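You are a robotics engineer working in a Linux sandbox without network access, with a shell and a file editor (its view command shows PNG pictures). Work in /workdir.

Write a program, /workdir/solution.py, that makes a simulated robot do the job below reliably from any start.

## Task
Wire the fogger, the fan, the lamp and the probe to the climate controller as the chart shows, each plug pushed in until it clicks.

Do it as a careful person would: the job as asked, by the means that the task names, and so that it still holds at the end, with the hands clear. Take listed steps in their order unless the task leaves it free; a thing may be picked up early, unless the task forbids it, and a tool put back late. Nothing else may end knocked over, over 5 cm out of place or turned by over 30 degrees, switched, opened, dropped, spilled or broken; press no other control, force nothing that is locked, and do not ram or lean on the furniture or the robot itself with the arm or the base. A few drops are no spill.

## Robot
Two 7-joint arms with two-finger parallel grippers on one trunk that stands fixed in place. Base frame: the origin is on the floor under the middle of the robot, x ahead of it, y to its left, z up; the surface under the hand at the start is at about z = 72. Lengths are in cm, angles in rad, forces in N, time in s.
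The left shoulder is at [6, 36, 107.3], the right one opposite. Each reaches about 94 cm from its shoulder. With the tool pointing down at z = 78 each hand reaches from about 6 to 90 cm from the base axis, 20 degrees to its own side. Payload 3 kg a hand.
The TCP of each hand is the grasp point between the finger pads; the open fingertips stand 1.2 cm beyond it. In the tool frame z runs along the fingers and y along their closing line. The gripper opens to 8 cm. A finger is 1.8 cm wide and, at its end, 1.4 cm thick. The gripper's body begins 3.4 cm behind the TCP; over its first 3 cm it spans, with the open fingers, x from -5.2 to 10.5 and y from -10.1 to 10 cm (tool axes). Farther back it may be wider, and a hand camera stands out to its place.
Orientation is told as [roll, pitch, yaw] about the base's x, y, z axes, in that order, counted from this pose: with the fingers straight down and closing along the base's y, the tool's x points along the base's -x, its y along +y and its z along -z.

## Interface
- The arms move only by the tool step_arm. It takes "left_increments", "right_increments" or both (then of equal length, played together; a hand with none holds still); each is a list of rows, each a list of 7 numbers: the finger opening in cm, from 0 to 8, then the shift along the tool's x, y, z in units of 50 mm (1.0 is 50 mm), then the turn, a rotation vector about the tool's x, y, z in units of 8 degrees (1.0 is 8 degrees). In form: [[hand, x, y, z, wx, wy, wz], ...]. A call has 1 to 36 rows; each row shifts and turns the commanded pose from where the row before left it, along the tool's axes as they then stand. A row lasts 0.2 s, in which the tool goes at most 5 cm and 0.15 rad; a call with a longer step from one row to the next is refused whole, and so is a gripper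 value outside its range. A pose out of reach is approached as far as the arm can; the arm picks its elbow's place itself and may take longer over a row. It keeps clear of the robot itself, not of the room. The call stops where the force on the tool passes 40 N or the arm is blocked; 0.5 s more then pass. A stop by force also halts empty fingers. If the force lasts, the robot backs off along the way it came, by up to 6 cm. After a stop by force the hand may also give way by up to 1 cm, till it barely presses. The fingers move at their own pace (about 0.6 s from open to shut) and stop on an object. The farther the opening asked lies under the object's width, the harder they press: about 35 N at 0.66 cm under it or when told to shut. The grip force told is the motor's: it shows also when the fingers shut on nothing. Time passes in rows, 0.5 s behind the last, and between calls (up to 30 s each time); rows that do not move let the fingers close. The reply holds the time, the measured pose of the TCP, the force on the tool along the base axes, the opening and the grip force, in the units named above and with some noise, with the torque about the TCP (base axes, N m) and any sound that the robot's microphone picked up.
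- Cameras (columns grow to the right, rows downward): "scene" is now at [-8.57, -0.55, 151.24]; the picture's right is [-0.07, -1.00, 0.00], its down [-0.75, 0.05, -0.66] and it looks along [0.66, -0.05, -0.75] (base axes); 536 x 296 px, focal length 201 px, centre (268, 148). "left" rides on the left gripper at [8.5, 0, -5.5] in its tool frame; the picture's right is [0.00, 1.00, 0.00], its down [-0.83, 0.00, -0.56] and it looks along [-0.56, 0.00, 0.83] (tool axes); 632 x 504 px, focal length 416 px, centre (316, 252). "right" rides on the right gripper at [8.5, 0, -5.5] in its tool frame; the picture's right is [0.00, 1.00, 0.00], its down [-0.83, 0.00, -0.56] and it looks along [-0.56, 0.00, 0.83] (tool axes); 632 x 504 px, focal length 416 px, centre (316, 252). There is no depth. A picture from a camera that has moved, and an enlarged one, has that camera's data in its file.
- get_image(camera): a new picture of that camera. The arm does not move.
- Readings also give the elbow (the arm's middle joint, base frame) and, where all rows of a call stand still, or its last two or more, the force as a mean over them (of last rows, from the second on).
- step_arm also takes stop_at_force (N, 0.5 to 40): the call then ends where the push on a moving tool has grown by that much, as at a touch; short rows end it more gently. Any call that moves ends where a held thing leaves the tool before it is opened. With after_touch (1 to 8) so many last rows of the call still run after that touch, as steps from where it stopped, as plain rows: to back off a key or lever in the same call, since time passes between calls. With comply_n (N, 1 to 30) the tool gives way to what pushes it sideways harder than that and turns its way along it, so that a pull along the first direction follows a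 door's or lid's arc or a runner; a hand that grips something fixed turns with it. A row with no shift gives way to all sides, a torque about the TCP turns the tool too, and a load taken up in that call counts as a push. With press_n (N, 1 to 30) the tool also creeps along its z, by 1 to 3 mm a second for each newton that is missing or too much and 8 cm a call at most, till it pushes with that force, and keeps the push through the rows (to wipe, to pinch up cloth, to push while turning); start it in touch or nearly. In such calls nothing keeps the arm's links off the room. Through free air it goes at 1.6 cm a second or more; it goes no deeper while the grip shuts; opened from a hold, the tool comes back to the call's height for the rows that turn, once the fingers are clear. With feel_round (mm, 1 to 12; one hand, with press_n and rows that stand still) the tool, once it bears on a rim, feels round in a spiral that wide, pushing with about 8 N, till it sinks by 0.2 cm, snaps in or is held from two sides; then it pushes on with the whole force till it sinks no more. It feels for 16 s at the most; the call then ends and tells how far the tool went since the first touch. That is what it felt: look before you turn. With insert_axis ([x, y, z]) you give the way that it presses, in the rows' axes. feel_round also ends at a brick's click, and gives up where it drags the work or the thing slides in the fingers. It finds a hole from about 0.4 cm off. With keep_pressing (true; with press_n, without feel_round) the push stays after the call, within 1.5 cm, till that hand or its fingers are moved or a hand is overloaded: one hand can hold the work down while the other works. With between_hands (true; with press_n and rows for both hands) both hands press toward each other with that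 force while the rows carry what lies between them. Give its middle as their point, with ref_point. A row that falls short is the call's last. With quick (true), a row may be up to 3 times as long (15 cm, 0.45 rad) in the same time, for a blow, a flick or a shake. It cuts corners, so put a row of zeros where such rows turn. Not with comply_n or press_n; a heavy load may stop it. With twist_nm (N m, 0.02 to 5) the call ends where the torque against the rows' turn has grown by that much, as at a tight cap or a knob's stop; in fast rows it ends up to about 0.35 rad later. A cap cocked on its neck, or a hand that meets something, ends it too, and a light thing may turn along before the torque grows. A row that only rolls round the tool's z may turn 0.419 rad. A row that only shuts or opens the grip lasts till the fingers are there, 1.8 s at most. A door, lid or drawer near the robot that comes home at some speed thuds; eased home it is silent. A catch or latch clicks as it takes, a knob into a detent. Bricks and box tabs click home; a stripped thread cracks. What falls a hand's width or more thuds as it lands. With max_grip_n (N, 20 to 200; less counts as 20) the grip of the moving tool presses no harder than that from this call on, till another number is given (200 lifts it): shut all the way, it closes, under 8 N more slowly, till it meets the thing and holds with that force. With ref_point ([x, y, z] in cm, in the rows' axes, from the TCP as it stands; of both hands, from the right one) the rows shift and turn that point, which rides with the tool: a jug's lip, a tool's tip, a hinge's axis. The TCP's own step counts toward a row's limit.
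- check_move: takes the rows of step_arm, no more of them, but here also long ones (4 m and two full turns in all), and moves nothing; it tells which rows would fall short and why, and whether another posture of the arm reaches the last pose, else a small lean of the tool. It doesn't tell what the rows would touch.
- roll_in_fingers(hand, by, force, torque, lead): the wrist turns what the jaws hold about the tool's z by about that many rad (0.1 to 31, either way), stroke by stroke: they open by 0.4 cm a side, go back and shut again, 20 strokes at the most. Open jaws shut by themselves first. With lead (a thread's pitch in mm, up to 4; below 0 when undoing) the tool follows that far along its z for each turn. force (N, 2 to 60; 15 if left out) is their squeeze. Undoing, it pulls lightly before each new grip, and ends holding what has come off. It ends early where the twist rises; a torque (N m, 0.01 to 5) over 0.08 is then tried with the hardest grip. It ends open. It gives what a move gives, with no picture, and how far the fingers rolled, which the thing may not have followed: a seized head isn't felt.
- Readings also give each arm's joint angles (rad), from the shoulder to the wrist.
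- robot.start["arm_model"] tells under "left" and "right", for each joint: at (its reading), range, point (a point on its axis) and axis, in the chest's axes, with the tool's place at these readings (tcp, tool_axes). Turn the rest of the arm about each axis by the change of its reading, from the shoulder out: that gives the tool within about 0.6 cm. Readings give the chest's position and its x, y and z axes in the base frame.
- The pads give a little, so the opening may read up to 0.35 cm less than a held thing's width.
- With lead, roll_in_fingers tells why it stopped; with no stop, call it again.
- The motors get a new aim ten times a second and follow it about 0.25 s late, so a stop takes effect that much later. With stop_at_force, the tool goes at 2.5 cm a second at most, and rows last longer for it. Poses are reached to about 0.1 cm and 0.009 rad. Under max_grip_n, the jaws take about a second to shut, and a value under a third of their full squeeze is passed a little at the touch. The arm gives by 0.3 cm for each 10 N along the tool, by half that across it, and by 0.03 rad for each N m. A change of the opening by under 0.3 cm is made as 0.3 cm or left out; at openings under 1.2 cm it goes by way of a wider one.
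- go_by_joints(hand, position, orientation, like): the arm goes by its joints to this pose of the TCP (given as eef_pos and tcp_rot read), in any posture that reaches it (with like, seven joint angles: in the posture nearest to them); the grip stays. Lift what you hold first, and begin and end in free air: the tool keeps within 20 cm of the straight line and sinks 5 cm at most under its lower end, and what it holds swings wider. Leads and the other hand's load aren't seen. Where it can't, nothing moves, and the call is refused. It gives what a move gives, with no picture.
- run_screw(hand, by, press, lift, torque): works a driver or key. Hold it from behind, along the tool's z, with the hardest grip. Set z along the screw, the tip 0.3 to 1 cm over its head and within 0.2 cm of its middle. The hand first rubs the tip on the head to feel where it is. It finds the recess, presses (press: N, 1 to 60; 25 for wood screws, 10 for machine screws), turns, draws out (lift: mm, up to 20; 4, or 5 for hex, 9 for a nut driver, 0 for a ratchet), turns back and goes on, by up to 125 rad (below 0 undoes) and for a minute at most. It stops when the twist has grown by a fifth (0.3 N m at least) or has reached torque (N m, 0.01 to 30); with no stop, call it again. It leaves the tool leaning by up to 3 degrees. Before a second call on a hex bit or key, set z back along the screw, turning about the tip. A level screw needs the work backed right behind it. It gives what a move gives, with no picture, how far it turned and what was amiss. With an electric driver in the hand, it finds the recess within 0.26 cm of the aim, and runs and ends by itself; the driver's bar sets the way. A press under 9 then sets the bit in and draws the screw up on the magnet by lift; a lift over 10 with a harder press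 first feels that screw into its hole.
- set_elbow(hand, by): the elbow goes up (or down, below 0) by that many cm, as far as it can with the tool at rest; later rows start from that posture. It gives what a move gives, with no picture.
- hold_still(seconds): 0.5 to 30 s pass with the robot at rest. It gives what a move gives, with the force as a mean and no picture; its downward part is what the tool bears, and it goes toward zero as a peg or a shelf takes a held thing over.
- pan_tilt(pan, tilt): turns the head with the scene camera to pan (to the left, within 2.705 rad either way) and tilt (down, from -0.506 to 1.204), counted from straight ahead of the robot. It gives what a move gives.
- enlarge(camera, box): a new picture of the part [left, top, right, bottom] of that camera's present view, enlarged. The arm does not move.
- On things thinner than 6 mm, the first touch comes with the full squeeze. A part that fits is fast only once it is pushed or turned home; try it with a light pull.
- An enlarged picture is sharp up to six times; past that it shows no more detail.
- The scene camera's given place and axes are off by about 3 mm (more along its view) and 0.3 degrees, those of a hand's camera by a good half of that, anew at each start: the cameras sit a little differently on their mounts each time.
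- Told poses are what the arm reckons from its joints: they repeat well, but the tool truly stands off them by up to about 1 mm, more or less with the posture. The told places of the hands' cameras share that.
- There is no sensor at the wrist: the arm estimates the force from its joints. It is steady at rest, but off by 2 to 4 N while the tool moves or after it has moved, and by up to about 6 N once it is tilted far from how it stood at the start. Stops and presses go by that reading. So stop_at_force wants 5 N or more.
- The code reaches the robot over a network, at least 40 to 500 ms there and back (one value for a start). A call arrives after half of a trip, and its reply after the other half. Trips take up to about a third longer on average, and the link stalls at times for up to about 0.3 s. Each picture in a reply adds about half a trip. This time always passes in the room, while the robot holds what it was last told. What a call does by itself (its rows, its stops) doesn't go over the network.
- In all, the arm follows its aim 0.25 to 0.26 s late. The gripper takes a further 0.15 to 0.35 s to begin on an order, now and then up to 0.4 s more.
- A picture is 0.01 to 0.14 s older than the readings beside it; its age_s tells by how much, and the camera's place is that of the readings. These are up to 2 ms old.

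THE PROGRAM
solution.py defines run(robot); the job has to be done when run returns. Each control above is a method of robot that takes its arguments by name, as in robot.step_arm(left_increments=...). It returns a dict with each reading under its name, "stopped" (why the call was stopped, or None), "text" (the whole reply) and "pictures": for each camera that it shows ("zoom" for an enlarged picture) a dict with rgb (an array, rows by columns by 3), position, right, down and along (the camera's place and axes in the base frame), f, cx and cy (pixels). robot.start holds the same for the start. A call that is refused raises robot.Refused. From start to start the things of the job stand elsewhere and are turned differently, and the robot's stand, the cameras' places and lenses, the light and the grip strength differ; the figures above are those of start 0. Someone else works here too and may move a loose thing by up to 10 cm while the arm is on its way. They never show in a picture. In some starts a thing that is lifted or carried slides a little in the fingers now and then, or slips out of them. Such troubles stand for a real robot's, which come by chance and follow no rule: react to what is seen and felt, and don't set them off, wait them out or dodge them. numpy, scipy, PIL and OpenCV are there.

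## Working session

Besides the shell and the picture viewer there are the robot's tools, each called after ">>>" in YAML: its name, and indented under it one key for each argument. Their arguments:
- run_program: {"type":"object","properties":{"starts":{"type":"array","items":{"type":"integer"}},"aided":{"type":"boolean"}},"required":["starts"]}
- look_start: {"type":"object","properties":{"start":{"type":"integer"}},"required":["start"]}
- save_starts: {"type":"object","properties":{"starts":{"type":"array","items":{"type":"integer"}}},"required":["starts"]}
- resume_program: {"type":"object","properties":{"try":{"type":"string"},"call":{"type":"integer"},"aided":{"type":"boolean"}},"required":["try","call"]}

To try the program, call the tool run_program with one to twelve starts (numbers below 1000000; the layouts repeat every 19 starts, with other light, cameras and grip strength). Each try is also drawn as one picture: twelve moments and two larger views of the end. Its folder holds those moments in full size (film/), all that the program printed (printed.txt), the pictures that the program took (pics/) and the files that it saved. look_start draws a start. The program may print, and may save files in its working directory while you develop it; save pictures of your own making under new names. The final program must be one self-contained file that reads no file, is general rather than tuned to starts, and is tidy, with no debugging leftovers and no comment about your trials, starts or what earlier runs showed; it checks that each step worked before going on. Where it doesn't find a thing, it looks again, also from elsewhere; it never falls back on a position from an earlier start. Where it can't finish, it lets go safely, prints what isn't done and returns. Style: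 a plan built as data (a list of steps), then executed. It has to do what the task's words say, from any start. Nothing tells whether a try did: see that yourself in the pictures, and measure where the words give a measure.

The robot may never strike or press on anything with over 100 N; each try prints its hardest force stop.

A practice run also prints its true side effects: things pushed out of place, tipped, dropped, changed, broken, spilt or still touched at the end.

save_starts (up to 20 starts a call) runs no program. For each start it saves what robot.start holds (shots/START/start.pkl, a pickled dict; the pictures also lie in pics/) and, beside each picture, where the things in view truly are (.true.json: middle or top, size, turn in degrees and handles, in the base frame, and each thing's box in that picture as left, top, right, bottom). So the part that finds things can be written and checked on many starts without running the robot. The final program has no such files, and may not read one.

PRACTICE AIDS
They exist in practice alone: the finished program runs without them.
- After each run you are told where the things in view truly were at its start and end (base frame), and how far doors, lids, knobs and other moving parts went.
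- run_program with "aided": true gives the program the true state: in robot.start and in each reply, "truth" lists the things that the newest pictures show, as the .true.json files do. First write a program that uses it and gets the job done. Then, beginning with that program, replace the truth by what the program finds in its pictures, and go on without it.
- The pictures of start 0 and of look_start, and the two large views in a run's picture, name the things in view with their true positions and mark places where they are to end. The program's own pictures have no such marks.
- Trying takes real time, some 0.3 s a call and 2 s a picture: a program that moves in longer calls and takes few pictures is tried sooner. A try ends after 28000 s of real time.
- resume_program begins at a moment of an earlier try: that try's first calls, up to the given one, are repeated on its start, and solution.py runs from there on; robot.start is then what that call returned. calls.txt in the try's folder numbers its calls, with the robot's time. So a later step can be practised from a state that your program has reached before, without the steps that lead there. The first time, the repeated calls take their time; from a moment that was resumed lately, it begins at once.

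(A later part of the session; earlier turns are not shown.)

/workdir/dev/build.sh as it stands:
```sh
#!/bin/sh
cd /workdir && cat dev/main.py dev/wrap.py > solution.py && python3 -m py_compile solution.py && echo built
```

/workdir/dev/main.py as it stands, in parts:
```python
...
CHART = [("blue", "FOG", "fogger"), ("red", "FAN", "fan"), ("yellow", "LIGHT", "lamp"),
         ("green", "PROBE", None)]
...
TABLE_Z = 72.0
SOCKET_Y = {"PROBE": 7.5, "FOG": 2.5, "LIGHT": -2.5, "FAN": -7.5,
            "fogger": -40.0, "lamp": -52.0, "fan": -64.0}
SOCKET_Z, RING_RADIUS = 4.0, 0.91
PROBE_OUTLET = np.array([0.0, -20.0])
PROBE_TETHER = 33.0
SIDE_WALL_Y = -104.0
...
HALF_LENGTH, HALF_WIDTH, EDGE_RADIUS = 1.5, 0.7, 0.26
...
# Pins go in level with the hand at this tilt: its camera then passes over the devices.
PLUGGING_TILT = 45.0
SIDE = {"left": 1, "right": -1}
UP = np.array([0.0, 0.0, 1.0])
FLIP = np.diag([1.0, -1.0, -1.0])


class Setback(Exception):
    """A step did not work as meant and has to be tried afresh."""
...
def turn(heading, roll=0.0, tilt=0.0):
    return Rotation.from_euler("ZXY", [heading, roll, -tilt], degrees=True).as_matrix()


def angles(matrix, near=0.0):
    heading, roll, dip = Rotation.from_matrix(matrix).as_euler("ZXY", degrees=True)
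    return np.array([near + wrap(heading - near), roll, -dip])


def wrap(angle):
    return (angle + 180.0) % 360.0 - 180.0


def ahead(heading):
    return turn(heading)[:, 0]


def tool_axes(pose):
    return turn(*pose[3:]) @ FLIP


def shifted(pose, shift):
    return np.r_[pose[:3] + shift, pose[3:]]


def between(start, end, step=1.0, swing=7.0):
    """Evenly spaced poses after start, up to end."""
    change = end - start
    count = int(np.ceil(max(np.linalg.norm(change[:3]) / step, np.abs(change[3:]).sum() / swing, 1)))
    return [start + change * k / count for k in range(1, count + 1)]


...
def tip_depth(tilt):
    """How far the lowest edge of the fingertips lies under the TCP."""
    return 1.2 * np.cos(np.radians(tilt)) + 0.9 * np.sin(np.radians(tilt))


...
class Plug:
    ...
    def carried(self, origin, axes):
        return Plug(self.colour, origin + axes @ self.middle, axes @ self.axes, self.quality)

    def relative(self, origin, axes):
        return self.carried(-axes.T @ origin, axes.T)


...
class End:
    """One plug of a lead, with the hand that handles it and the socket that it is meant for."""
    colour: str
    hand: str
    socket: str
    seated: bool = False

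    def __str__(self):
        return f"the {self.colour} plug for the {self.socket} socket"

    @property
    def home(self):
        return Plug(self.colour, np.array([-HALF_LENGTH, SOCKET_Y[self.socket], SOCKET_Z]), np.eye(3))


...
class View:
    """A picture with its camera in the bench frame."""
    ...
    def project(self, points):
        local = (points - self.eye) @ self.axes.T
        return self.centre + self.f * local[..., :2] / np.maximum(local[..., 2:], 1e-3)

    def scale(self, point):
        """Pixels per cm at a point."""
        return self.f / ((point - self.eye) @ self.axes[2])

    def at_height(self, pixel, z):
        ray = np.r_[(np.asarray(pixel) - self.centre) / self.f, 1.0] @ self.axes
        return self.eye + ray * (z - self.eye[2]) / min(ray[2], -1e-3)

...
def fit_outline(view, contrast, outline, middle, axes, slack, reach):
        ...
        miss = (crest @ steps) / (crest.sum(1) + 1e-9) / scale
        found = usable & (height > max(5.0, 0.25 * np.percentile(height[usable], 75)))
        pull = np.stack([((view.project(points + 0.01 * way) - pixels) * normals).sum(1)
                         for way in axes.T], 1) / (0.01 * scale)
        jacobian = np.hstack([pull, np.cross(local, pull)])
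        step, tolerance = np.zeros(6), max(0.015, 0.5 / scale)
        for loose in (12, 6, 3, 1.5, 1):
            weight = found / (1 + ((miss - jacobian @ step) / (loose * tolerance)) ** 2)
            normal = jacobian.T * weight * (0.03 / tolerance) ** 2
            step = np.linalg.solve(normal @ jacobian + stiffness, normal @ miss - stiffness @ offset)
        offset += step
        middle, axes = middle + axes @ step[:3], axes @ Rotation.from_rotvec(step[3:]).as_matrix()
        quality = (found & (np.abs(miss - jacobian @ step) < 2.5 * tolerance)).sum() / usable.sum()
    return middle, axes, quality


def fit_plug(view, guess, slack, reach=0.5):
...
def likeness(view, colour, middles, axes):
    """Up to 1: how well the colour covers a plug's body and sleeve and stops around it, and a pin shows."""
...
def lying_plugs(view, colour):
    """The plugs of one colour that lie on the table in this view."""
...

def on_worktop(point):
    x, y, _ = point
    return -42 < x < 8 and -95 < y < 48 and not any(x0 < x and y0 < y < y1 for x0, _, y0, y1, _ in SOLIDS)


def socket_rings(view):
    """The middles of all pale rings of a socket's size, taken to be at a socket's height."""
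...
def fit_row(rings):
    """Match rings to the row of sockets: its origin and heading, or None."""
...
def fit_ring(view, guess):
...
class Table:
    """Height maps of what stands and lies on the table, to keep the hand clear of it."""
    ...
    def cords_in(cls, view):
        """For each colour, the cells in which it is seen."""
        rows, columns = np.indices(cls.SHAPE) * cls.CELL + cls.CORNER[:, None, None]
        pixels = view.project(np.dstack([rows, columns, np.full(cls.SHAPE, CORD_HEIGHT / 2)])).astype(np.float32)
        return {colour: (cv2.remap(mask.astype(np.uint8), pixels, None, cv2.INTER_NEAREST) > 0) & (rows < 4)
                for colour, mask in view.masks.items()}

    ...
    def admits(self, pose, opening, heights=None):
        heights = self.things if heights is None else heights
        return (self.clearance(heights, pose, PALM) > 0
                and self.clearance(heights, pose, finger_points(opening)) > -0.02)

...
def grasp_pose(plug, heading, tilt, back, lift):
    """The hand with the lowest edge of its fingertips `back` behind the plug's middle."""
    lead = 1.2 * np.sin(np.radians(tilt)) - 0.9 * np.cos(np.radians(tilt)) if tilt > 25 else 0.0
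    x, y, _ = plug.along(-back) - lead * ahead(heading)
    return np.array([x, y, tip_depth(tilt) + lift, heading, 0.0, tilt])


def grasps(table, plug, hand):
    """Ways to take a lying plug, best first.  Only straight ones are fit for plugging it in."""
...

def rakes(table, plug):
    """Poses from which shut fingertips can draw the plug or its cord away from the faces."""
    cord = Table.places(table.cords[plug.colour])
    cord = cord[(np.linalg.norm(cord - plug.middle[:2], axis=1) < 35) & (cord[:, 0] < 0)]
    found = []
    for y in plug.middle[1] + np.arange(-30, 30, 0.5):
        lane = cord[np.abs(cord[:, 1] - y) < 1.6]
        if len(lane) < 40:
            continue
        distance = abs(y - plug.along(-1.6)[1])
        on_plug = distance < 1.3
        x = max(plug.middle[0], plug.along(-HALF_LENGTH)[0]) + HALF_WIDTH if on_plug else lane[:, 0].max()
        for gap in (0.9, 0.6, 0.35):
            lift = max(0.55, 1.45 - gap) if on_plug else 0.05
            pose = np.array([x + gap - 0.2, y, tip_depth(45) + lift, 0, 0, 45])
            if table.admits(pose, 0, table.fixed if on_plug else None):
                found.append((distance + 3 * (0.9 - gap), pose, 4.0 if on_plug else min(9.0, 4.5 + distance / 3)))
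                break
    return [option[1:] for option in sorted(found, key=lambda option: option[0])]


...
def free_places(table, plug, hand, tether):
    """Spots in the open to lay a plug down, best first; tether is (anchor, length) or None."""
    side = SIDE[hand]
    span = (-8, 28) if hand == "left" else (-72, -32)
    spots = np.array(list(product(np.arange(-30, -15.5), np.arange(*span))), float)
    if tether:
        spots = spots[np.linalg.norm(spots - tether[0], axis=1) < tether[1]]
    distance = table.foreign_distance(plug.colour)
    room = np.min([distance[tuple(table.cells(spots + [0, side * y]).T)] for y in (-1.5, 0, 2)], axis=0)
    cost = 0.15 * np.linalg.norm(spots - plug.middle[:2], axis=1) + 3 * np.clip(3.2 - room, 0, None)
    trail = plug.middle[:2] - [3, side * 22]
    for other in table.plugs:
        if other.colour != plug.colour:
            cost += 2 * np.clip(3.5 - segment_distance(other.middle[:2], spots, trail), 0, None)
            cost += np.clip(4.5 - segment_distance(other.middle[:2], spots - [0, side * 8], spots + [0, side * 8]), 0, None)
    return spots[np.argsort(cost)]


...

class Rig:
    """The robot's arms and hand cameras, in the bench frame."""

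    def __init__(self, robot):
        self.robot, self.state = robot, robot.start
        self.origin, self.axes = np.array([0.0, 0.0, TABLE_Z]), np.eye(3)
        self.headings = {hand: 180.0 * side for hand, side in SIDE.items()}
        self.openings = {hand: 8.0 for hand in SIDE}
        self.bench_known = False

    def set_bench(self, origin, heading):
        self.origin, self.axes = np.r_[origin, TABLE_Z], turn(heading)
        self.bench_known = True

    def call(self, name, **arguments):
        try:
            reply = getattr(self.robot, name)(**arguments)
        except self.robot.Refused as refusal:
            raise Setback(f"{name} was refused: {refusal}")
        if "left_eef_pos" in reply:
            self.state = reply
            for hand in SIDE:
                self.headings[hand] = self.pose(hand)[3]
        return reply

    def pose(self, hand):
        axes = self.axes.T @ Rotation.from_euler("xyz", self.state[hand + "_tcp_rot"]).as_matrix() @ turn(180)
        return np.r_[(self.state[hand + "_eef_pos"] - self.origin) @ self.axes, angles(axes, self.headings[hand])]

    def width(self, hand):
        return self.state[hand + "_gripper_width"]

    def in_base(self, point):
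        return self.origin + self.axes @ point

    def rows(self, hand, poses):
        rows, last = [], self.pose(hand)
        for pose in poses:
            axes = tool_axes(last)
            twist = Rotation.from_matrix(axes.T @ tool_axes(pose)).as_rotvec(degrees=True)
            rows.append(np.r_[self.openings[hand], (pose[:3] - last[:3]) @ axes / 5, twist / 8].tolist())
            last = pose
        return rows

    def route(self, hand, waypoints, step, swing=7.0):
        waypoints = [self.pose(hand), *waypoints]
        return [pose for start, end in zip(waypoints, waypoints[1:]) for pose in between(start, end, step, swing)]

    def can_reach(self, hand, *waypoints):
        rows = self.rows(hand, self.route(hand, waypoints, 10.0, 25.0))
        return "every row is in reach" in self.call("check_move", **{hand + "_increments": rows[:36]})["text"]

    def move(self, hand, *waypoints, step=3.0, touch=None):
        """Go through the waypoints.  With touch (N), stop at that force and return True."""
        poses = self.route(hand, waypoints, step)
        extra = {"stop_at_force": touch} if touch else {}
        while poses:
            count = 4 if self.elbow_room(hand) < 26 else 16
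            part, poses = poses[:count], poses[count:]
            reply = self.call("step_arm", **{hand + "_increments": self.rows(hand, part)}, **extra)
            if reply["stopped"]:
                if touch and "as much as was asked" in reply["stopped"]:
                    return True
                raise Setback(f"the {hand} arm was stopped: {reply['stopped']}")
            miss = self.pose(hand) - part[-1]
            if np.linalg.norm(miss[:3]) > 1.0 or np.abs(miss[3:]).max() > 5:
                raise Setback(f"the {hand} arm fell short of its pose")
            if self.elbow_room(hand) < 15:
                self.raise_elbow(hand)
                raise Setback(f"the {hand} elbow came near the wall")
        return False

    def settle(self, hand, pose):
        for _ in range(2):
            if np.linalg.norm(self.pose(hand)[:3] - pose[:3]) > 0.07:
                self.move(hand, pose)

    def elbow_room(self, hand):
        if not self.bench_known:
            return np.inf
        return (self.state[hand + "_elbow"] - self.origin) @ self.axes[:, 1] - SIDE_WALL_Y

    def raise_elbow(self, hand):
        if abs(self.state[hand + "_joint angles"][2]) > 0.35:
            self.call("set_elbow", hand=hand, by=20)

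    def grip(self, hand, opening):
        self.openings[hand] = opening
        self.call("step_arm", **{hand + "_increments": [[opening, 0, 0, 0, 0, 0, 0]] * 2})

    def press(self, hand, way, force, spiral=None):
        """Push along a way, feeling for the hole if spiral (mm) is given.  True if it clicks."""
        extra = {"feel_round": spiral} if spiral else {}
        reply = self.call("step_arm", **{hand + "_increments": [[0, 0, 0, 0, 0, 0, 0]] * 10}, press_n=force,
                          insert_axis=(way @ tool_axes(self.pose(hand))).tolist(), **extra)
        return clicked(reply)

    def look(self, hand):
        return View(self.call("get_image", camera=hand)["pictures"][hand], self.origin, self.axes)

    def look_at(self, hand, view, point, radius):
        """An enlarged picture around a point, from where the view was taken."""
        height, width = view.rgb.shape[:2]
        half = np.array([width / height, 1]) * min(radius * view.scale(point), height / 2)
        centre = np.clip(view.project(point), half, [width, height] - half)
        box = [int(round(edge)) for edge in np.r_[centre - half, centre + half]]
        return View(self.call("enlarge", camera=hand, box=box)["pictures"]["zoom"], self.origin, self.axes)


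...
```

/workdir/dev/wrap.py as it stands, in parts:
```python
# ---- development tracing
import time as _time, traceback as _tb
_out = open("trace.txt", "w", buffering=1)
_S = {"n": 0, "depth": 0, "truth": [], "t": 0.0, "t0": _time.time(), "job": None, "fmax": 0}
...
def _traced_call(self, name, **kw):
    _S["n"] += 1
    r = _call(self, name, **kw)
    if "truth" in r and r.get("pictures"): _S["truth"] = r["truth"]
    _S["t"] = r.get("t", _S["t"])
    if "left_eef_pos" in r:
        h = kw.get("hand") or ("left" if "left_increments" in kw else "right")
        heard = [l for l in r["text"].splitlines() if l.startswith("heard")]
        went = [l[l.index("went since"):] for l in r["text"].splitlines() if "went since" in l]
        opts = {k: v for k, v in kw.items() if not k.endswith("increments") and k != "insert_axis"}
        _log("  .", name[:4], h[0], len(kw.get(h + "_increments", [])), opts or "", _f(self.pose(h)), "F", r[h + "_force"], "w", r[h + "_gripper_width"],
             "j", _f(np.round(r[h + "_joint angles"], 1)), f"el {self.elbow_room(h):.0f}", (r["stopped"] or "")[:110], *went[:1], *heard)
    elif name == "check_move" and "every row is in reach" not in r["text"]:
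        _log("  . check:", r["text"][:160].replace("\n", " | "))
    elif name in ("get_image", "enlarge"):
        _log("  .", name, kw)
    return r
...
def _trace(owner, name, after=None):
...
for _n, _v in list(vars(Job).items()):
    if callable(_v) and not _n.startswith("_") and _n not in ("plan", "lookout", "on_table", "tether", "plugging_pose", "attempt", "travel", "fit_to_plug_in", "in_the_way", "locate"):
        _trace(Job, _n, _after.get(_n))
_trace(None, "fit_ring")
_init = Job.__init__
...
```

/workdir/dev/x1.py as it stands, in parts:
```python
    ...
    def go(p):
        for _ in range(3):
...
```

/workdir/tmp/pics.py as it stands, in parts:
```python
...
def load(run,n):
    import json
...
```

View /workdir/tmp/a.png

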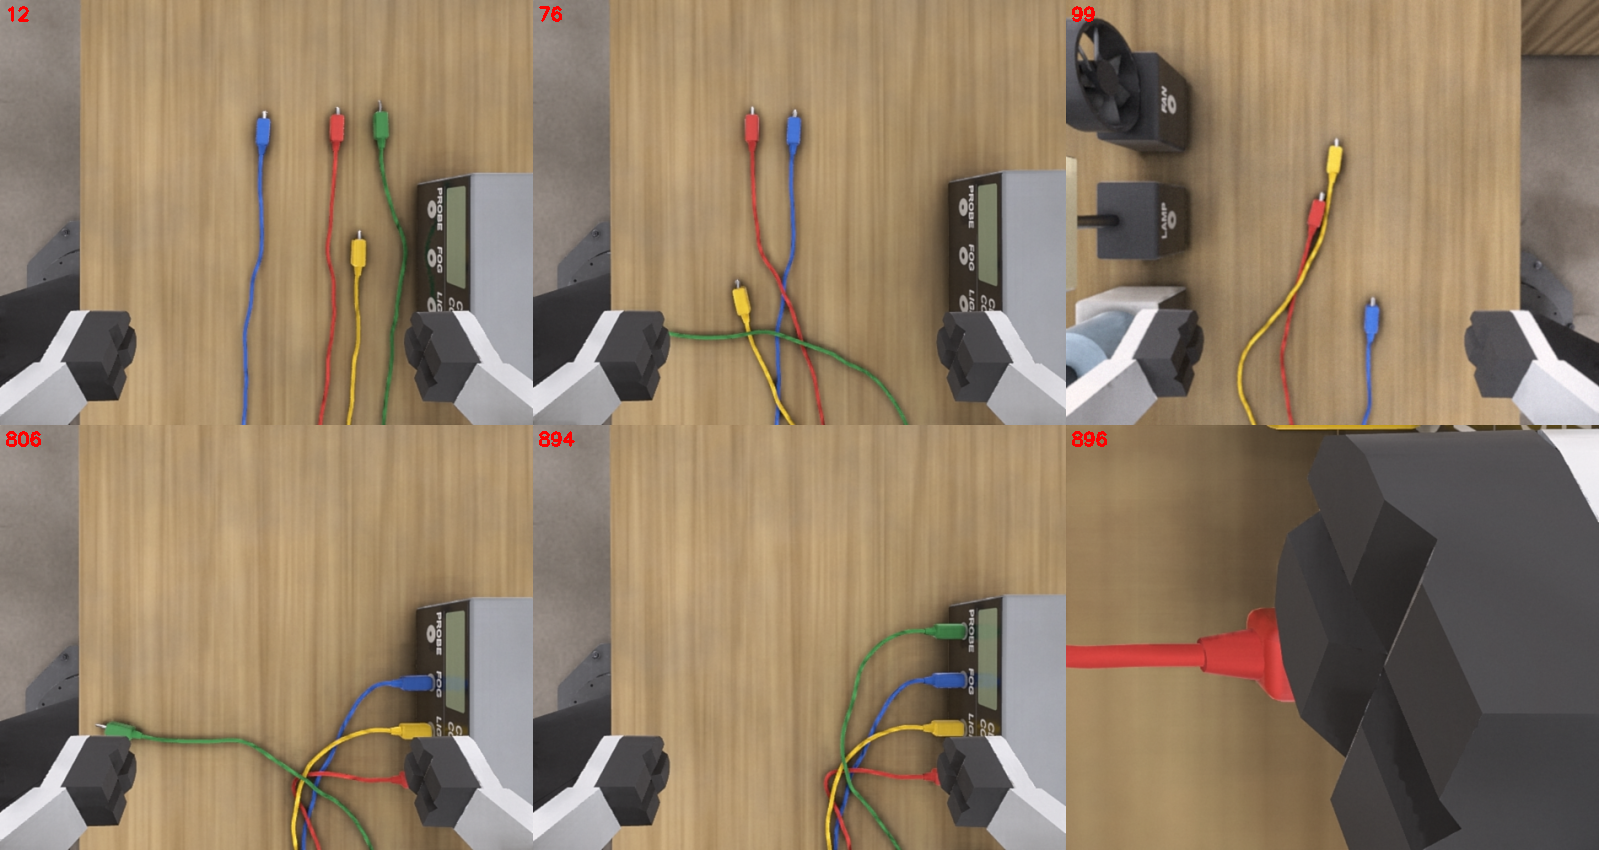

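```bash
cd /workdir; cp dev/main.py dev/main_v1.py; python3 - <<'EOF'
s=open('dev/main.py').read()
def rep(a,b,n=1):
    global s
    assert s.count(a)>=1,a
    s=s.replace(a,b)
rep('RING_RADIUS = 4.0, 0.91','RING_RADIUS = 4.0, 0.92')
rep('''    seated: bool = False

    def __str__(self):
        return f"the {self.colour} plug for the {self.socket} socket"

    @property
    def home(self):
        return Plug(self.colour, np.array([-HALF_LENGTH, SOCKET_Y[self.socket], SOCKET_Z]), np.eye(3))
''','''    mouth: np.ndarray
    seated: bool = False

    def __str__(self):
        return f"the {self.colour} plug for the {self.socket} socket"

    @property
    def home(self):
        return Plug(self.colour, self.mouth - [HALF_LENGTH, 0, 0], np.eye(3))
''')
rep("normal = jacobian.T * weight * (0.03 / tolerance) ** 2","normal = jacobian.T * weight * min(1.0, 0.03 / tolerance) ** 2")
a=s.index('class Rig:')
s=s[:a]+'''class Rig:
    """The robot's arms and hand cameras, in the bench frame."""

    def __init__(self, robot):
        self.robot, self.state = robot, robot.start
        self.origin, self.axes = np.array([0.0, 0.0, TABLE_Z]), np.eye(3)
        self.headings = {hand: 180.0 * side for hand, side in SIDE.items()}
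        self.openings = {hand: 8.0 for hand in SIDE}
        self.bench_known = False

    def set_bench(self, origin, heading):
        self.origin, self.axes = np.r_[origin, TABLE_Z], turn(heading)
        self.bench_known = True

    def call(self, name, **arguments):
        try:
            reply = getattr(self.robot, name)(**arguments)
        except self.robot.Refused as refusal:
            raise Setback(f"{name} was refused: {refusal}")
        if "left_eef_pos" in reply:
            self.state = reply
            for hand in SIDE:
                self.headings[hand] = self.pose(hand)[3]
        return reply

    def step(self, hand, rows, **options):
        return self.call("step_arm", **{hand + "_increments": rows}, **options)

    def pose(self, hand):
        axes = self.axes.T @ Rotation.from_euler("xyz", self.state[hand + "_tcp_rot"]).as_matrix() @ turn(180)
        return np.r_[(self.state[hand + "_eef_pos"] - self.origin) @ self.axes, angles(axes, self.headings[hand])]

    def is_at(self, hand, pose, distance=1.0, angle=5.0):
        miss = self.pose(hand) - pose
        return np.linalg.norm(miss[:3]) < distance and np.abs(miss[3:]).max() < angle

    def width(self, hand):
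        return self.state[hand + "_gripper_width"]

    def joints(self, hand):
        return np.array(self.state[hand + "_joint angles"])

    def in_base(self, point):
        return self.origin + self.axes @ point

    def rows(self, hand, poses):
        rows, last = [], self.pose(hand)
        for pose in poses:
            axes = tool_axes(last)
            twist = Rotation.from_matrix(axes.T @ tool_axes(pose)).as_rotvec(degrees=True)
            rows.append(np.r_[self.openings[hand], (pose[:3] - last[:3]) @ axes / 5, twist / 8].tolist())
            last = pose
        return rows

    def route(self, hand, waypoints, step, swing=6.5):
        waypoints = [self.pose(hand), *waypoints]
        return [pose for start, end in zip(waypoints, waypoints[1:]) for pose in between(start, end, step, swing)]

    def can_reach(self, hand, *waypoints):
        rows = self.rows(hand, self.route(hand, waypoints, 10.0, 25.0))
        return "every row is in reach" in self.call("check_move", **{hand + "_increments": rows[:36]})["text"]

    def move(self, hand, *waypoints, step=3.0, touch=None):
        """Go through the waypoints.  With touch (N), stop at that force and return True."""
        poses = self.route(hand, waypoints, step)
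        options = {"stop_at_force": touch} if touch else {}
        while poses:
            room = self.elbow_room(hand)
            wary = hand == "right" and (room < 26 or any(abs(pose[3]) < 40 for pose in poses[:16]))
            count = 4 if wary and room < 50 else 8 if wary else 16
            part, poses = poses[:count], poses[count:]
            reply = self.step(hand, self.rows(hand, part), **options)
            if not reply["stopped"] and not self.is_at(hand, part[-1]):
                reply = self.step(hand, self.rows(hand, self.route(hand, part[-1:], step)[:36]), **options)
            if reply["stopped"]:
                if touch and "as much as was asked" in reply["stopped"]:
                    return True
                raise Setback(f"the {hand} arm was stopped: {reply['stopped']}")
            if not self.is_at(hand, part[-1]):
                raise Setback(f"the {hand} arm fell short of its pose")
            if self.elbow_room(hand) < min(16, room - 0.5):
                self.call("set_elbow", hand=hand, by=5)
                raise Setback(f"the {hand} elbow came near the wall")
        return False

    def settle(self, hand, pose):
        if not self.is_at(hand, pose, 0.1, 0.8):
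            self.move(hand, pose)

    def go_by_joints(self, hand, pose, like):
        axes = self.axes @ turn(*pose[3:]) @ turn(180)
        self.headings[hand] = pose[3]
        self.call("go_by_joints", hand=hand, position=self.in_base(pose[:3]).tolist(),
                  orientation=Rotation.from_matrix(axes).as_euler("xyz").tolist(), like=like.tolist())

    def elbow_room(self, hand):
        if not self.bench_known:
            return np.inf
        return (self.state[hand + "_elbow"] - self.origin) @ self.axes[:, 1] - SIDE_WALL_Y

    def grip(self, hand, opening):
        self.openings[hand] = opening
        self.step(hand, [[opening, 0, 0, 0, 0, 0, 0]] * 2)

    def feel_in(self, hand, force, spiral):
        """Push the held plug ahead, feeling round for the hole (spiral in mm).  True if it clicks."""
        way = ahead(0) @ tool_axes(self.pose(hand))
        return clicked(self.step(hand, [[0] * 7] * 10, press_n=force, insert_axis=way.tolist(), feel_round=spiral))

    def rock_in(self, hand, force, pivot, heading, tilt):
        """Push the held plug ahead while turning it about a pivot.  True if it clicks."""
        pose = self.pose(hand)
        axes = tool_axes(pose)
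        twist = Rotation.from_matrix(axes.T @ turn(heading, pose[4], tilt) @ FLIP).as_rotvec(degrees=True)
        count = int(np.linalg.norm(twist) / 1.2) + 1
        rows = [[0, 0, 0, 0, *(twist / count / 8).tolist()]] * count + [[0] * 7] * 3
        return clicked(self.step(hand, rows, press_n=force, insert_axis=(ahead(0) @ axes).tolist(),
                                 ref_point=((pivot - pose[:3]) @ axes).tolist()))

    def ease(self, hand):
        """Take back a push that lasts, so that the hand stays where it is when the fingers open."""
        force = np.array(self.state[hand + "_force"]) @ self.axes @ tool_axes(self.pose(hand))
        if np.linalg.norm(force) > 8:
            self.step(hand, [np.r_[self.openings[hand], 0.85 * force * ARM_GIVE / 5 / 2, 0, 0, 0].tolist()] * 2)

    def look(self, hand):
        return View(self.call("get_image", camera=hand)["pictures"][hand], self.origin, self.axes)

    def look_at(self, hand, view, point, radius):
        """An enlarged picture around a point, from where the view was taken."""
        height, width = view.rgb.shape[:2]
        half = np.array([width / height, 1]) * np.clip(radius * view.scale(point), height / 12, height / 2)
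        centre = np.clip(view.project(point), half, [width, height] - half)
        box = [int(round(edge)) for edge in np.r_[centre - half, centre + half]]
        return View(self.call("enlarge", camera=hand, box=box)["pictures"]["zoom"], self.origin, self.axes)


def clicked(reply):
    heard = [line for line in reply["text"].splitlines() if line.startswith("heard")]
    return any(sound in line for line in heard for sound in ("snap", "click"))


# ---------------------------------------------------------------------------------------- job

class Job:
    def __init__(self, robot):
        self.rig = Rig(robot)
        self.ends = [End(colour, hand, socket, np.array([0.0, SOCKET_Y[socket], SOCKET_Z]))
                     for colour, port, device in CHART
                     for hand, socket in (("left", port), ("right", device)) if socket]
        self.held = {hand: None for hand in SIDE}
        self.postures = {}
        self.table = Table()

    def plan(self):
        return [(self.find_bench,),
                (self.make_room, "left"),
                (self.make_room, "right"),
                *[(self.connect, end) for end in self.ends],
                (self.inspect,)]

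    @property
    def seated(self):
        return [end for end in self.ends if end.seated]

    # -- looking

    def find_bench(self):
        """Find the row of sockets, which fixes the bench frame."""
        rig, rings = self.rig, []
        for x, y, z in ((50, 0, 26), (44, 0, 32), (48, 10, 30), (48, -10, 30)):
            for hand, middle in (("left", 24), ("right", -30)):
                rig.move(hand, np.array([x, middle + y, z, 180 * SIDE[hand], 0, -10]))
                rings += socket_rings(rig.look(hand))
            row = fit_row(rings)
            if row:
                rig.set_bench(*row)
                for hand in ("right", "left"):
                    self.travel(hand, PARKED[hand])
                    self.postures[hand] = rig.joints(hand)
                return
        raise Setback("the sockets were not found")

    def overlook(self, hand, shift=(0, 0, 0)):
        """Park the other hand and look down on this hand's half of the table."""
        for other in SIDE:
            if other != hand and not self.rig.is_at(other, PARKED[other]):
                self.rig.move(other, PARKED[other], step=4.0)
        self.rig.openings[hand] = 8.0
        self.rig.move(hand, shifted(LOOKOUT[hand], shift), step=4.0)
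        return self.rig.look(hand)

    def survey(self, hand, shift=(0, 0, 0)):
        view = self.overlook(hand, shift)
        plugs = [plug for colour in view.masks for plug in lying_plugs(view, colour)
                 if not any(end.colour == colour and np.linalg.norm(
                     view.at_height(view.project(end.home.middle), HALF_WIDTH) - plug.middle) < 2.5
                            for end in self.seated)]
        self.table = Table(plugs, Table.cords_in(view), self.seated)
        return view

    def on_table(self, end):
        side = SIDE[end.hand]
        plugs = [plug for plug in self.table.plugs if plug.colour == end.colour]
        best = max((plug.quality for plug in plugs), default=0)
        return max((plug for plug in plugs if plug.quality > 0.6 * best),
                   key=lambda plug: side * plug.middle[1], default=None)

    def locate(self, end):
        """The plug, lying on the table or hanging in its socket."""
        side = SIDE[end.hand]
        for x, y, z in ((0, 0, 0), (6, -6, -8), (-5, 12, 0), (-10, -6, 0), (7, 6, -10), (0, -12, 4)):
            view = self.survey(end.hand, (x, side * y, z))
            plug = plug_at_socket(view, end) or self.on_table(end)
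            if plug:
                return plug
        raise Setback(f"{end} is not to be seen")

    def measure_held(self, hand, view=None):
        """Renew the pose of the held plug in the tool's axes."""
        rig = self.rig
        if rig.width(hand) < 0.9:
            raise Setback("the plug has slipped out")
        pose = rig.pose(hand)
        guess = self.held[hand].carried(pose[:3], tool_axes(pose))
        plug = held_plug(rig.look_at(hand, view or rig.look(hand), guess.middle, 2.7), guess)
        if plug.quality < 0.4:
            raise Setback("the plug is not to be seen in the fingers")
        self.held[hand] = plug.relative(pose[:3], tool_axes(pose))

    def is_home(self, end, view):
        """Whether the plug sits against its socket's face."""
        plug = plug_at_socket(self.rig.look_at(end.hand, view, end.home.middle, 3.5), end)
        return plug is not None and plug.middle[0] > end.home.middle[0] - 0.45

    # -- moving

    def travel(self, hand, goal, step=3.0, touch=None):
        """Go to a pose by the lowest way that is clear of the devices and within reach."""
        rig, start = self.rig, self.rig.pose(hand)
        routes = [[goal]]
        for rise, back in ((0, 4), (0, 8), (6, 0), (6, 6), (14, 0), (20, 0)):
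            z = max(start[2], goal[2], min(start[2], goal[2]) + rise)
            routes.append([np.r_[min(pose[0], max(start[0], goal[0]) - back), pose[1], z, pose[3:]]
                           for pose in (start, goal)] + [goal])
        for route in routes:
            poses = rig.route(hand, route, 0.8, 3.0)[1:]
            if all(self.table.admits(pose, rig.width(hand), self.table.fixed) for pose in poses) \\
                    and rig.can_reach(hand, *route):
                if rig.move(hand, *route, step=step, touch=touch):
                    raise Setback("the lead is caught")
                return
        raise Setback(f"there is no clear way for the {hand} hand")

    def withdraw(self, hand):
        """Take the empty hand up to its lookout and the arm back to its first posture."""
        rig = self.rig
        pose = rig.pose(hand)
        if pose[2] < 9:
            rig.move(hand, shifted(pose, UP * (9 - pose[2])), step=1.5)
        self.travel(hand, LOOKOUT[hand])
        self.unwind(hand)

    def unwind(self, hand):
        if abs(self.rig.joints(hand)[2] - self.postures[hand][2]) > 0.3:
            self.rig.go_by_joints(hand, LOOKOUT[hand], self.postures[hand])

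    def recover(self, hand):
        """Lay down whatever the hand holds and clear it, as far as each step can be done."""
        for step in (self.back_off, self.lower, self.release, self.withdraw, self.escape):
            try:
                step(hand)
            except Setback as setback:
                print("While recovering:", setback)

    def back_off(self, hand):
        pose = self.rig.pose(hand)
        if self.held[hand] and abs(pose[3]) < 25 and pose[0] > -9:
            self.rig.move(hand, shifted(pose, [-9 - pose[0], 0, 0]), step=1.0)

    def lower(self, hand):
        pose = self.rig.pose(hand)
        if self.held[hand] and self.rig.width(hand) > 0.2:
            low = np.r_[pose[:2], tip_depth(pose[5]) + 0.3, pose[3], 0, pose[5]]
            if self.table.admits(low, self.rig.width(hand) + 1.2, self.table.fixed):
                self.rig.move(hand, low, step=1.0, touch=6)

    def release(self, hand):
        if self.held[hand]:
            self.held[hand] = None
            self.rig.grip(hand, min(8.0, max(self.rig.width(hand), 1.4) + 1.2))

    def escape(self, hand):
        """Where no planned way led to the lookout, go straight up and then by the joints."""
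        rig, pose = self.rig, self.rig.pose(hand)
        if not rig.is_at(hand, LOOKOUT[hand]):
            if pose[2] < 22:
                rig.move(hand, np.r_[min(pose[0], -12), pose[1], 22, pose[3:]], step=1.5)
            rig.go_by_joints(hand, LOOKOUT[hand], self.postures[hand])

    def rolls(self, hand, point):
        """Rolls that keep the wrist off its stop and the elbow in, for a hand that faces the row."""
        side = SIDE[hand]
        out = side * self.rig.in_base(point)[1]
        return side * np.array((0, 8) if out < 22 else (15, 8, 0) if out < 43 else (0, -8, 8, -15))

    # -- handling plugs

    def pick(self, end, plug, grasp):
        """Take a lying plug and lift it."""
        rig, hand = self.rig, end.hand
        rig.openings[hand] = grasp.opening
        self.travel(hand, shifted(grasp.pose, UP * 7))
        seen = min(lying_plugs(rig.look(hand), end.colour), default=None,
                   key=lambda other: np.linalg.norm(other.middle - plug.middle))
        if seen is None or np.linalg.norm(seen.middle - plug.middle) > 1.0 or abs(wrap(seen.heading - plug.heading)) > 20:
            raise Setback(f"{end} is no longer where it was")
        pose = shifted(grasp.pose, (seen.middle - plug.middle) * [1, 1, 0])
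        pose[3] += np.clip(wrap(seen.heading - plug.heading), -5, 5) * grasp.straight
        rig.move(hand, shifted(pose, UP * 1.8), step=1.3)
        if rig.move(hand, pose, step=0.5, touch=6) and rig.pose(hand)[2] > pose[2] + 0.5:
            raise Setback(f"the fingers met something beside {end}")
        pose = rig.pose(hand)
        self.held[hand] = seen.relative(pose[:3], tool_axes(pose))
        rig.grip(hand, 0.0)
        if rig.width(hand) < 1.6:
            along = np.sign(seen.axes[:, 0] @ ahead(pose[3])) * ahead(pose[3])
            middle = pose[:3] * [1, 1, 0] + along * ((seen.middle - pose[:3]) @ along) + UP * HALF_WIDTH
            aligned = Plug(end.colour, middle, turn(np.degrees(np.arctan2(along[1], along[0]))))
            self.held[hand] = aligned.relative(pose[:3], tool_axes(pose))
        if not 1.0 < rig.width(hand) < 3.6:
            raise Setback(f"the fingers missed {end}")
        rig.move(hand, shifted(pose, UP * 4.5), step=1.2)
        self.measure_held(hand)

    def fit_to_plug_in(self, hand):
        """Whether the plug sits squarely in the fingers and stands out far enough."""
        plug = self.held[hand].carried(np.zeros(3), turn(0, 0, PLUGGING_TILT) @ FLIP)
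        skew, _, tilt = angles(plug.axes)
        return (self.rig.width(hand) < 1.55 and abs(skew) < 7 and abs(tilt) < 8
                and 1.85 < plug.along(HALF_LENGTH)[0] < 3.4 and plug.middle[2] > -1.75)

    def tether(self, end):
        """The point that the lead's other end is fixed to and how far the plug may go from it."""
        others = [other for other in self.ends if other.colour == end.colour and other is not end]
        if not others:
            return PROBE_OUTLET, PROBE_TETHER
        if others[0].seated:
            y = SOCKET_Y[others[0].socket]
            return np.array([-4.0, y]), abs(y - SOCKET_Y[end.socket]) + 6
        return None

    def lay_down(self, end, plug):
        """Lay the held plug in the open, in line with its cord, and let go."""
        rig, hand, side, tether = self.rig, end.hand, SIDE[end.hand], self.tether(end)
        pose = rig.pose(hand)
        held = self.held[hand].carried(np.zeros(3), tool_axes(pose))
        opening = min(8.0, rig.width(hand) + 1.3)
        rest = Table([other for other in self.table.plugs if other is not plug], None, self.seated)
        for spot in free_places(self.table, plug, hand, tether)[:150]:
            x, y = spot - tether[0] if tether else (0, side)
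            swing = wrap(np.degrees(np.arctan2(y, x)) - held.heading)
            heading = side * np.clip(100 + wrap(side * (pose[3] + swing) - 100), 20, 165 if pose[5] > 25 else 210)
            offset = turn(heading - pose[3]) @ held.middle
            goal = np.r_[spot - offset[:2], max(HALF_WIDTH - offset[2], tip_depth(pose[5]) + 0.1), heading, 0, pose[5]]
            if rest.admits(goal, opening) and rig.can_reach(hand, shifted(goal, UP * 4), goal):
                break
        else:
            raise Setback(f"there is no room to lay down {end}")
        self.travel(hand, shifted(goal, UP * 4), step=1.8, touch=14 if tether else None)
        rig.move(hand, shifted(goal, UP * 1.2), step=1.0)
        rig.move(hand, goal, step=0.5, touch=6)
        self.held[hand] = None
        rig.grip(hand, opening)
        self.withdraw(hand)

    def rake(self, end, plug):
        """Draw a plug that is too near the faces to be gripped out with shut fingertips."""
        rig, hand = self.rig, end.hand
        for pose, pull in rakes(self.table, plug, lambda point: self.rolls(hand, point)[0])[:12]:
            above, drawn = shifted(pose, UP * 3), shifted(pose, [-pull, 0, 0])
            if rig.can_reach(hand, shifted(above, [-4, 0, 3]), above, pose, drawn):
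                break
        else:
            raise Setback(f"{end} cannot be got at")
        rig.openings[hand] = 0.0
        self.travel(hand, shifted(above, [-2, 0, 0]))
        rig.move(hand, above, step=0.5, touch=6)
        pose[0] = min(pose[0], rig.pose(hand)[0])
        rig.move(hand, pose, step=0.5, touch=5)
        pose = rig.pose(hand)
        rig.move(hand, shifted(pose, [-pull, 0, 0]), step=0.5, touch=14)
        self.withdraw(hand)

    def best_grasp(self, end, plug):
        for grasp in grasps(self.table, plug, end.hand)[:10]:
            if self.rig.can_reach(end.hand, shifted(grasp.pose, UP * 7), grasp.pose):
                return grasp
        return None

    def in_the_way(self, end, plug):
        """Whether the leads that go in before this plug would cover it or bar the hand from it."""
        earlier = self.ends[:self.ends.index(end)]
        for colour in {other.colour for other in earlier} - {end.colour}:
            ys = [SOCKET_Y[other.socket] for other in earlier if other.colour == colour]
            if plug.middle[0] > -14.5 and min(ys) - 4 < plug.middle[1] < max(ys) + 4:
                return True
        later = Table([plug], self.table.cords, earlier)
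        return not any(grasp.cost < 7 for grasp in grasps(later, plug, end.hand))

    def make_room(self, hand):
        """Move the plugs that lie close to the devices into the open, the outermost first."""
        ends = [end for end in self.ends if end.hand == hand]
        tries = {end: 0 for end in ends}
        while True:
            self.survey(hand)
            lying = [(end, self.on_table(end)) for end in ends if tries[end] < 4]
            lying = [(end, plug) for end, plug in lying if plug and self.in_the_way(end, plug)]
            if not lying:
                return
            end, plug = min(lying, key=lambda pair: pair[1].middle[0])
            tries[end] += 1
            self.attempt(hand, self.move_out, end, plug)

    def move_out(self, end, plug):
        grasp = self.best_grasp(end, plug)
        if grasp:
            self.pick(end, plug, grasp)
            self.lay_down(end, plug)
        else:
            self.rake(end, plug)

    def plugging_pose(self, end, gap, roll):
        """The hand's pose that puts the held pin in line with the socket, its tip a gap before it."""
        held = self.held[end.hand]
        skew, _, tilt = angles(turn(0, 0, PLUGGING_TILT) @ FLIP @ held.axes)
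        pose = np.array([0, 0, 0, -skew, roll, PLUGGING_TILT + np.clip(NOSE_UP - tilt, -3, 6)])
        return shifted(pose, end.mouth - [gap, 0, 0] - tool_axes(pose) @ held.tip)

    def choose_roll(self, end):
        """The pin is round, so the hand may roll about it."""
        for roll in self.rolls(end.hand, end.mouth):
            stand, near, home = (self.plugging_pose(end, gap, roll) for gap in (4.0, 0.5, -1.5))
            if self.rig.can_reach(end.hand, shifted(stand, UP * 2), near, home):
                return roll
        raise Setback(f"the {end.socket} socket is out of reach")

    def plug_in(self, end, plug):
        """Carry the held plug to its socket and push it in till it clicks."""
        rig, hand = self.rig, end.hand
        roll = self.choose_roll(end)
        for spiral in (3, 6):
            stand = shifted(self.plugging_pose(end, 4.0, roll), UP * 2)
            self.travel(hand, stand, step=1.8, touch=14 if self.tether(end) else None)
            view = rig.look(hand)
            ring, quality = fit_ring(rig.look_at(hand, view, end.mouth, 1.8), end.mouth)
            if quality > 0.5 and np.linalg.norm(ring - [0, SOCKET_Y[end.socket], SOCKET_Z]) < 1.2:
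                end.mouth = ring
            self.measure_held(hand, view)
            if not self.fit_to_plug_in(hand):
                break
            near = self.plugging_pose(end, 0.45, roll)
            rig.move(hand, shifted(near, [-1, 0, 0]), near, step=1.0)
            rig.settle(hand, near)
            if rig.feel_in(hand, 25, spiral) or (rig.pose(hand)[0] > near[0] + 0.65 and self.work_in(end, near)):
                return self.let_go(end)
            rig.move(hand, shifted(rig.pose(hand), [-3, 0, 0]), step=0.7)
        self.lay_down(end, plug)

    def work_in(self, end, pose):
        """Free a pin that binds in its socket by rocking it about the pose under a firm push."""
        click = any(self.rig.rock_in(end.hand, 30, end.mouth, pose[3] + heading, pose[5] + tilt)
                    for heading, tilt in ((0, 0), (0, 5), (0, -6), (3, 0), (-3, 0)))
        self.rig.ease(end.hand)
        return click

    def let_go(self, end):
        """Leave a plug that is pushed in, and see that it stays."""
        rig, hand = self.rig, end.hand
        self.held[hand], end.seated = None, True
        rig.grip(hand, 2.6)
        pose = rig.pose(hand)
        rig.move(hand, shifted(pose, [-1, 0, 2.5]), shifted(pose, [-4.5, 0, 7]), step=1.3)
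        end.seated = self.is_home(end, rig.look(hand))
        self.withdraw(hand)

    def push_home(self, end, plug):
        """Take a plug that hangs in its socket and push it the rest of the way."""
        rig, hand = self.rig, end.hand
        pose = shifted(grasp_pose(plug, 0, PLUGGING_TILT, 0.75, 0.12), UP * (plug.middle[2] - HALF_WIDTH))
        roll = turn(0, self.rolls(hand, end.mouth)[0])
        pose = np.r_[plug.middle + roll @ (pose[:3] - plug.middle), angles(roll @ turn(*pose[3:]))]
        rig.openings[hand] = 2.8
        self.travel(hand, shifted(pose, [-3, 0, 6]))
        rig.move(hand, shifted(pose, [-0.5, 0, 2]), step=1.0)
        rig.move(hand, pose, step=0.5, touch=6)
        self.held[hand] = plug.relative(pose[:3], tool_axes(pose))
        rig.grip(hand, 0.0)
        if rig.width(hand) < 1.0:
            raise Setback(f"the fingers missed {end}")
        self.work_in(end, pose)
        self.let_go(end)

    def connect(self, end):
        for _ in range(8):
            if not end.seated:
                self.attempt(end.hand, self.try_connecting, end)

    def try_connecting(self, end):
        plug = self.locate(end)
        if plug.middle[2] > SOCKET_Z / 2:
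            return self.push_home(end, plug)
        grasp = self.best_grasp(end, plug)
        if grasp is None:
            return self.rake(end, plug)
        self.pick(end, plug, grasp)
        if self.fit_to_plug_in(end.hand):
            self.plug_in(end, plug)
        else:
            self.lay_down(end, plug)

    def inspect(self):
        """Look at every plug once more and put back any that has come out."""
        for rounds_left in (2, 1, 0):
            for hand in ("left", "right"):
                unseen = [end for end in self.seated if end.hand == hand]
                for shift in ((8, 0, -8), (4, -8 * SIDE[hand], -6)):
                    if unseen:
                        view = self.overlook(hand, shift)
                        unseen = [end for end in unseen if not self.is_home(end, view)]
                for end in unseen:
                    end.seated = False
            if len(self.seated) == len(self.ends) or not rounds_left:
                return
            for end in self.ends:
                self.connect(end)

    def attempt(self, hand, action, *arguments):
        try:
            action(*arguments)
        except Setback as setback:
            print("Trying again:", setback)
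            self.recover(hand)


def run(robot):
    job = Job(robot)
    try:
        for step, *arguments in job.plan():
            step(*arguments)
    except Setback as setback:
        print("Giving up:", setback)
    for end in job.ends:
        if not end.seated:
            print(f"Not done: {end} is not plugged in.")
'''
rep('''PLUGGING_TILT = 45.0
''','''PLUGGING_TILT = 45.0
# The pin is offered this far nose up, since the push tips the hand down.
NOSE_UP = 1.0
ARM_GIVE = np.array([0.015, 0.015, 0.03])  # cm per newton, along the tool's axes
LOOKOUT = {"left": np.array([-17.0, -2, 36, 90, 0, 34]), "right": np.array([-17.0, -43, 36, -90, 0, 34])}
PARKED = {"left": np.array([-17.0, 14, 36, 90, 0, 34]), "right": np.array([-17.0, -59, 36, -90, 0, 34])}
''')
rep('''def on_worktop(point):''','''def held_plug(view, guess):
    """The plug in the fingers.  Its tilt shows poorly from above, so only a large change is believed."""
    plug = fit_plug(view, guess, (0.6, 0.3, 0.3, 0.2, 1.2, 4))
    freed = [fit_plug(view, plug, (0.6, 0.3, 0.4, 0.2, 15, 6))]
    if plug.quality < 0.55:
        freed += [fit_plug(view, Plug(guess.colour, guess.along(shift), guess.axes @ turn(skew, 0, tilt)),
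                           (0.6, 0.3, 0.6, 0.2, 15, 15))
                  for shift, skew, tilt in product((-0.7, 0, 0.7), (-20, 0, 20), (-20, 0, 20))]
    best = max(freed, key=lambda other: other.quality)
    tipped = abs(angles(guess.axes.T @ best.axes)[2]) > 9
    return best if best.quality > plug.quality + (0.0 if tipped else 0.2) else plug


def plug_at_socket(view, end):
    """The end's plug if it sticks in its socket, else None."""
    home = end.home
    middles = np.array([home.along(-out) for out in np.arange(0, 1.1, 0.25)])
    scores = likeness(view, end.colour, middles, home.axes)
    if scores.max() < 0.3:
        return None
    plug = fit_plug(view, Plug(end.colour, middles[scores.argmax()], home.axes), (0.6, 0.4, 0.03, 10, 1, 4), 0.35)
    x, y, _ = plug.middle - home.middle
    return plug if plug.quality > 0.45 and -1.1 < x < 0.5 and abs(y) < 0.55 and abs(plug.heading) < 12 else None


def on_worktop(point):''')
rep('def rakes(table, plug):','def rakes(table, plug, roll_at):')
rep('''            pose = np.array([x + gap - 0.2, y, tip_depth(45) + lift, 0, 0, 45])
''','''            roll = roll_at(np.array([x, y, 0]))
            pose = np.array([x + gap - 0.2, y, tip_depth(45) + lift + 1.4 * abs(np.sin(np.radians(roll))), 0, roll, 45])
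''')
rep('span = (-8, 28) if hand == "left" else (-72, -32)','span = (-4, 26) if hand == "left" else (-70, -36)')
rep('np.arange(-30, -15.5)','np.arange(-28, -15.5)')
open('dev/main.py','w').write(s)
w=open('dev/wrap.py').read()
w=w.replace('''    _S["n"] += 1
''','''    _S["n"] += 1
    if _S["t"] > LIMIT: raise RuntimeError("time limit")
''').replace('import time as _time','LIMIT = 900\nimport time as _time')
w=w.replace('"in_the_way", "locate")','"in_the_way", "locate", "rolls", "overlook", "unwind", "withdraw")')
w=w.replace('_trace(None, "fit_ring")','_trace(None, "fit_ring"); _trace(None, "plug_at_socket")')
w=w.replace('if k != "insert_axis"','').replace('and k != "insert_axis"','and k not in ("insert_axis", "ref_point", "position", "orientation", "like")').replace('[:110]','[-70:]')
open('dev/wrap.py','w').write(w)
EOF
cat > tmp/t4.py <<'EOF'
"in-hand fit against truth, from an aided run's trace"
import sys,re,numpy as np; sys.path.insert(0,'dev'); sys.path.insert(0,'tmp')
import main as M, pics
np.set_printoptions(precision=2,suppress=True)
run=sys.argv[1]; V=lambda s:np.array(s.split(),float)
E=[]
for l in open(f'runs/{run}/trace.txt'):
    if ' bench ' in l: o,a=map(V,re.findall(r'\[(.*?)\]',l)); A=M.turn(a[0])
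    m=re.search(r'\. step ([lr]) .*?\[(.*?)\] F',l)
    if m: pose=V(m[2]); hand=m[1]
    m=re.search(r'held Plug\((\w+) \[(.*?)\] \[(.*?)\] q(.*?)\) rel.*TRUE-est \[(.*?)\] yaw (\S+) tilt (\S+)',l)
    if m and int(l[:4])<int(sys.argv[2]) and pose[5]>38 and abs(M.wrap(float(m[6])-pose[3]))<8:
        true=V(m[2])+V(m[5]); v=M.View(pics.load(run,int(l[:4])),o,A)
        guess=M.Plug(m[1],np.array([0.95,0,-0.95]),np.eye(3)).relative(np.zeros(3),M.turn(0,0,45)@M.FLIP).carried(pose[:3],M.tool_axes(pose))
        p=M.held_plug(v,guess); T=M.Plug(m[1],true,M.turn(float(m[6]),0,float(m[7])-90))
        e=np.r_[(p.middle-true)@M.turn(pose[3]),M.wrap(p.heading-T.heading),M.angles(p.axes)[2]-M.angles(T.axes)[2]]; E.append(e)
        print(l[:4],hand,m[1],e,'true tilt rel %.0f'%(float(m[7])-90-pose[5]+45),'q%.2f'%p.quality)
print(np.mean(E,0),np.std(E,0))
EOF
python3 tmp/t4.py 010_start17 900
```

```text
 111 l blue [ 0.11 -0.22 -0.02  0.18  0.92] true tilt rel -1 q0.57
 117 l blue [0.12 0.02 0.08 0.34 0.34] true tilt rel -0 q0.62
 137 r blue [ 0.1   0.05 -0.22 -1.22  0.1 ] true tilt rel -0 q0.72
 143 r blue [ 0.05 -0.15 -0.16  1.59 -0.21] true tilt rel 0 q0.69
 167 r blue [-0.   -0.11 -0.18 -1.18  2.22] true tilt rel -2 q0.74
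 173 r blue [-0.06 -0.14 -0.23  1.04  1.73] true tilt rel -2 q0.67
 301 l red [ 0.08 -0.24 -0.01  0.04 -0.12] true tilt rel 0 q0.84
 307 l red [-0.01  0.01 -0.01 -1.23 -5.2 ] true tilt rel 5 q0.83
 328 l red [ 0.17 -0.1   0.07 -0.56  2.28] true tilt rel -2 q0.92
 334 l red [ 0.07 -0.07 -0.01  0.29  2.3 ] true tilt rel -2 q0.84
 355 l red [ 0.11 -0.14 -0.01 -0.67  4.82] true tilt rel -5 q0.88
 361 l red [ 0.14 -0.06 -0.02 -0.54  5.2 ] true tilt rel -5 q0.90
 380 r red [ 0.05  0.06  0.11 -1.63 -0.43] true tilt rel 0 q0.83
 386 r red [ 0.04 -0.05 -0.23  0.41  2.82] true tilt rel 0 q0.92
 408 r red [ 0.18  0.04 -0.26 -0.63  2.89] true tilt rel -3 q0.91
 430 r red [ 0.    0.06 -0.12 -1.65  0.8 ] true tilt rel -1 q0.87
 436 r red [ 0.06 -0.03 -0.15 -0.12 -1.75] true tilt rel 2 q0.85
 462 r red [ 0.06 -0.02 -0.26 -0.04 -0.02] true tilt rel 0 q0.93
 484 r red [ 0.1  -0.04 -0.17 -0.98  0.2 ] true tilt rel -0 q0.88
 506 r red [ 0.08 -0.03 -0.25 -1.07  0.31] true tilt rel -0 q0.91
 528 r red [ 0.1   0.02 -0.22 -1.19  0.2 ] true tilt rel -0 q0.90
 550 r red [ 0.02  0.03 -0.27 -1.07  0.96] true tilt rel -1 q0.94
 572 r red [ 0.03 -0.04 -0.28 -0.79  0.29] true tilt rel -0 q0.92
 594 r red [ 0.03  0.02 -0.26 -0.57  1.28] true tilt rel -1 q0.94
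 616 l yellow [ 0.01 -0.27 -0.02  1.09  0.08] true tilt rel -0 q0.79
 623 l yellow [ 0.05 -0.04  0.08 -0.92 -2.58] true tilt rel 3 q0.83
 759 r yellow [ 0.07  0.06  0.   -1.86  0.36] true tilt rel -0 q0.85
 766 r yellow [ 0.01 -0.16  0.12  2.87  0.03] true tilt rel -0 q0.78
 788 r yellow [ 0.07 -0.02 -0.19 -0.75 -0.2 ] true tilt rel 0 q0.96
 794 r yellow [-0.   -0.18 -0.1   1.55 -0.21] true tilt rel -0 q0.88
 816 l green [-0.26 -0.22  0.02 -0.04 -0.29] true tilt rel 0 q0.64
 823 l green [-0.19 -0.04  0.1  -0.83  0.76] true tilt rel -1 q0.84
 845 l green [-0.14 -0.21  0.01  0.1  -0.18] true tilt rel 0 q0.69
 852 l green [-0.13 -0.02  0.   -0.2  -0.92] true tilt rel 1 q0.88
 874 l green [-0.23 -0.17  0.09  0.04 -0.  ] true tilt rel 0 q0.60
 881 l green [-0.1  -0.04  0.07 -0.96  0.4 ] true tilt rel -0 q0.82
[ 0.02 -0.07 -0.08 -0.31  0.53] [0.1  0.09 0.13 1.   1.81]
```

```bash
cd /workdir; dev/build.sh; cat > tmp/tr.sh <<'EOF'
#!/bin/sh
# condensed trace: tr.sh RUNPREFIX
for d in /workdir/runs/$1*; do echo "== $d: $(tail -1 $d/printed.txt)"
grep "press_n\|^.\{12\}connect\|^.\{12\}inspect\|move_out\|-> Grasp\| rake \|lay_down\|push_home\|!! \|-> False\|Error\|go_b\|heard\|check:" $d/trace.txt | sed "s/ j \[[^]]*\]//; s/  */ /g; s/'//g; s/ or is held.*went since the first touch//; s/e commanded pose is now the measured one//; s/ -0 / 0 /g; s/press_n: //; s/feel_round/fr/" | uniq | cut -c1-${2:-170}; done
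EOF
chmod +x tmp/tr.sh
```

```text
built
```

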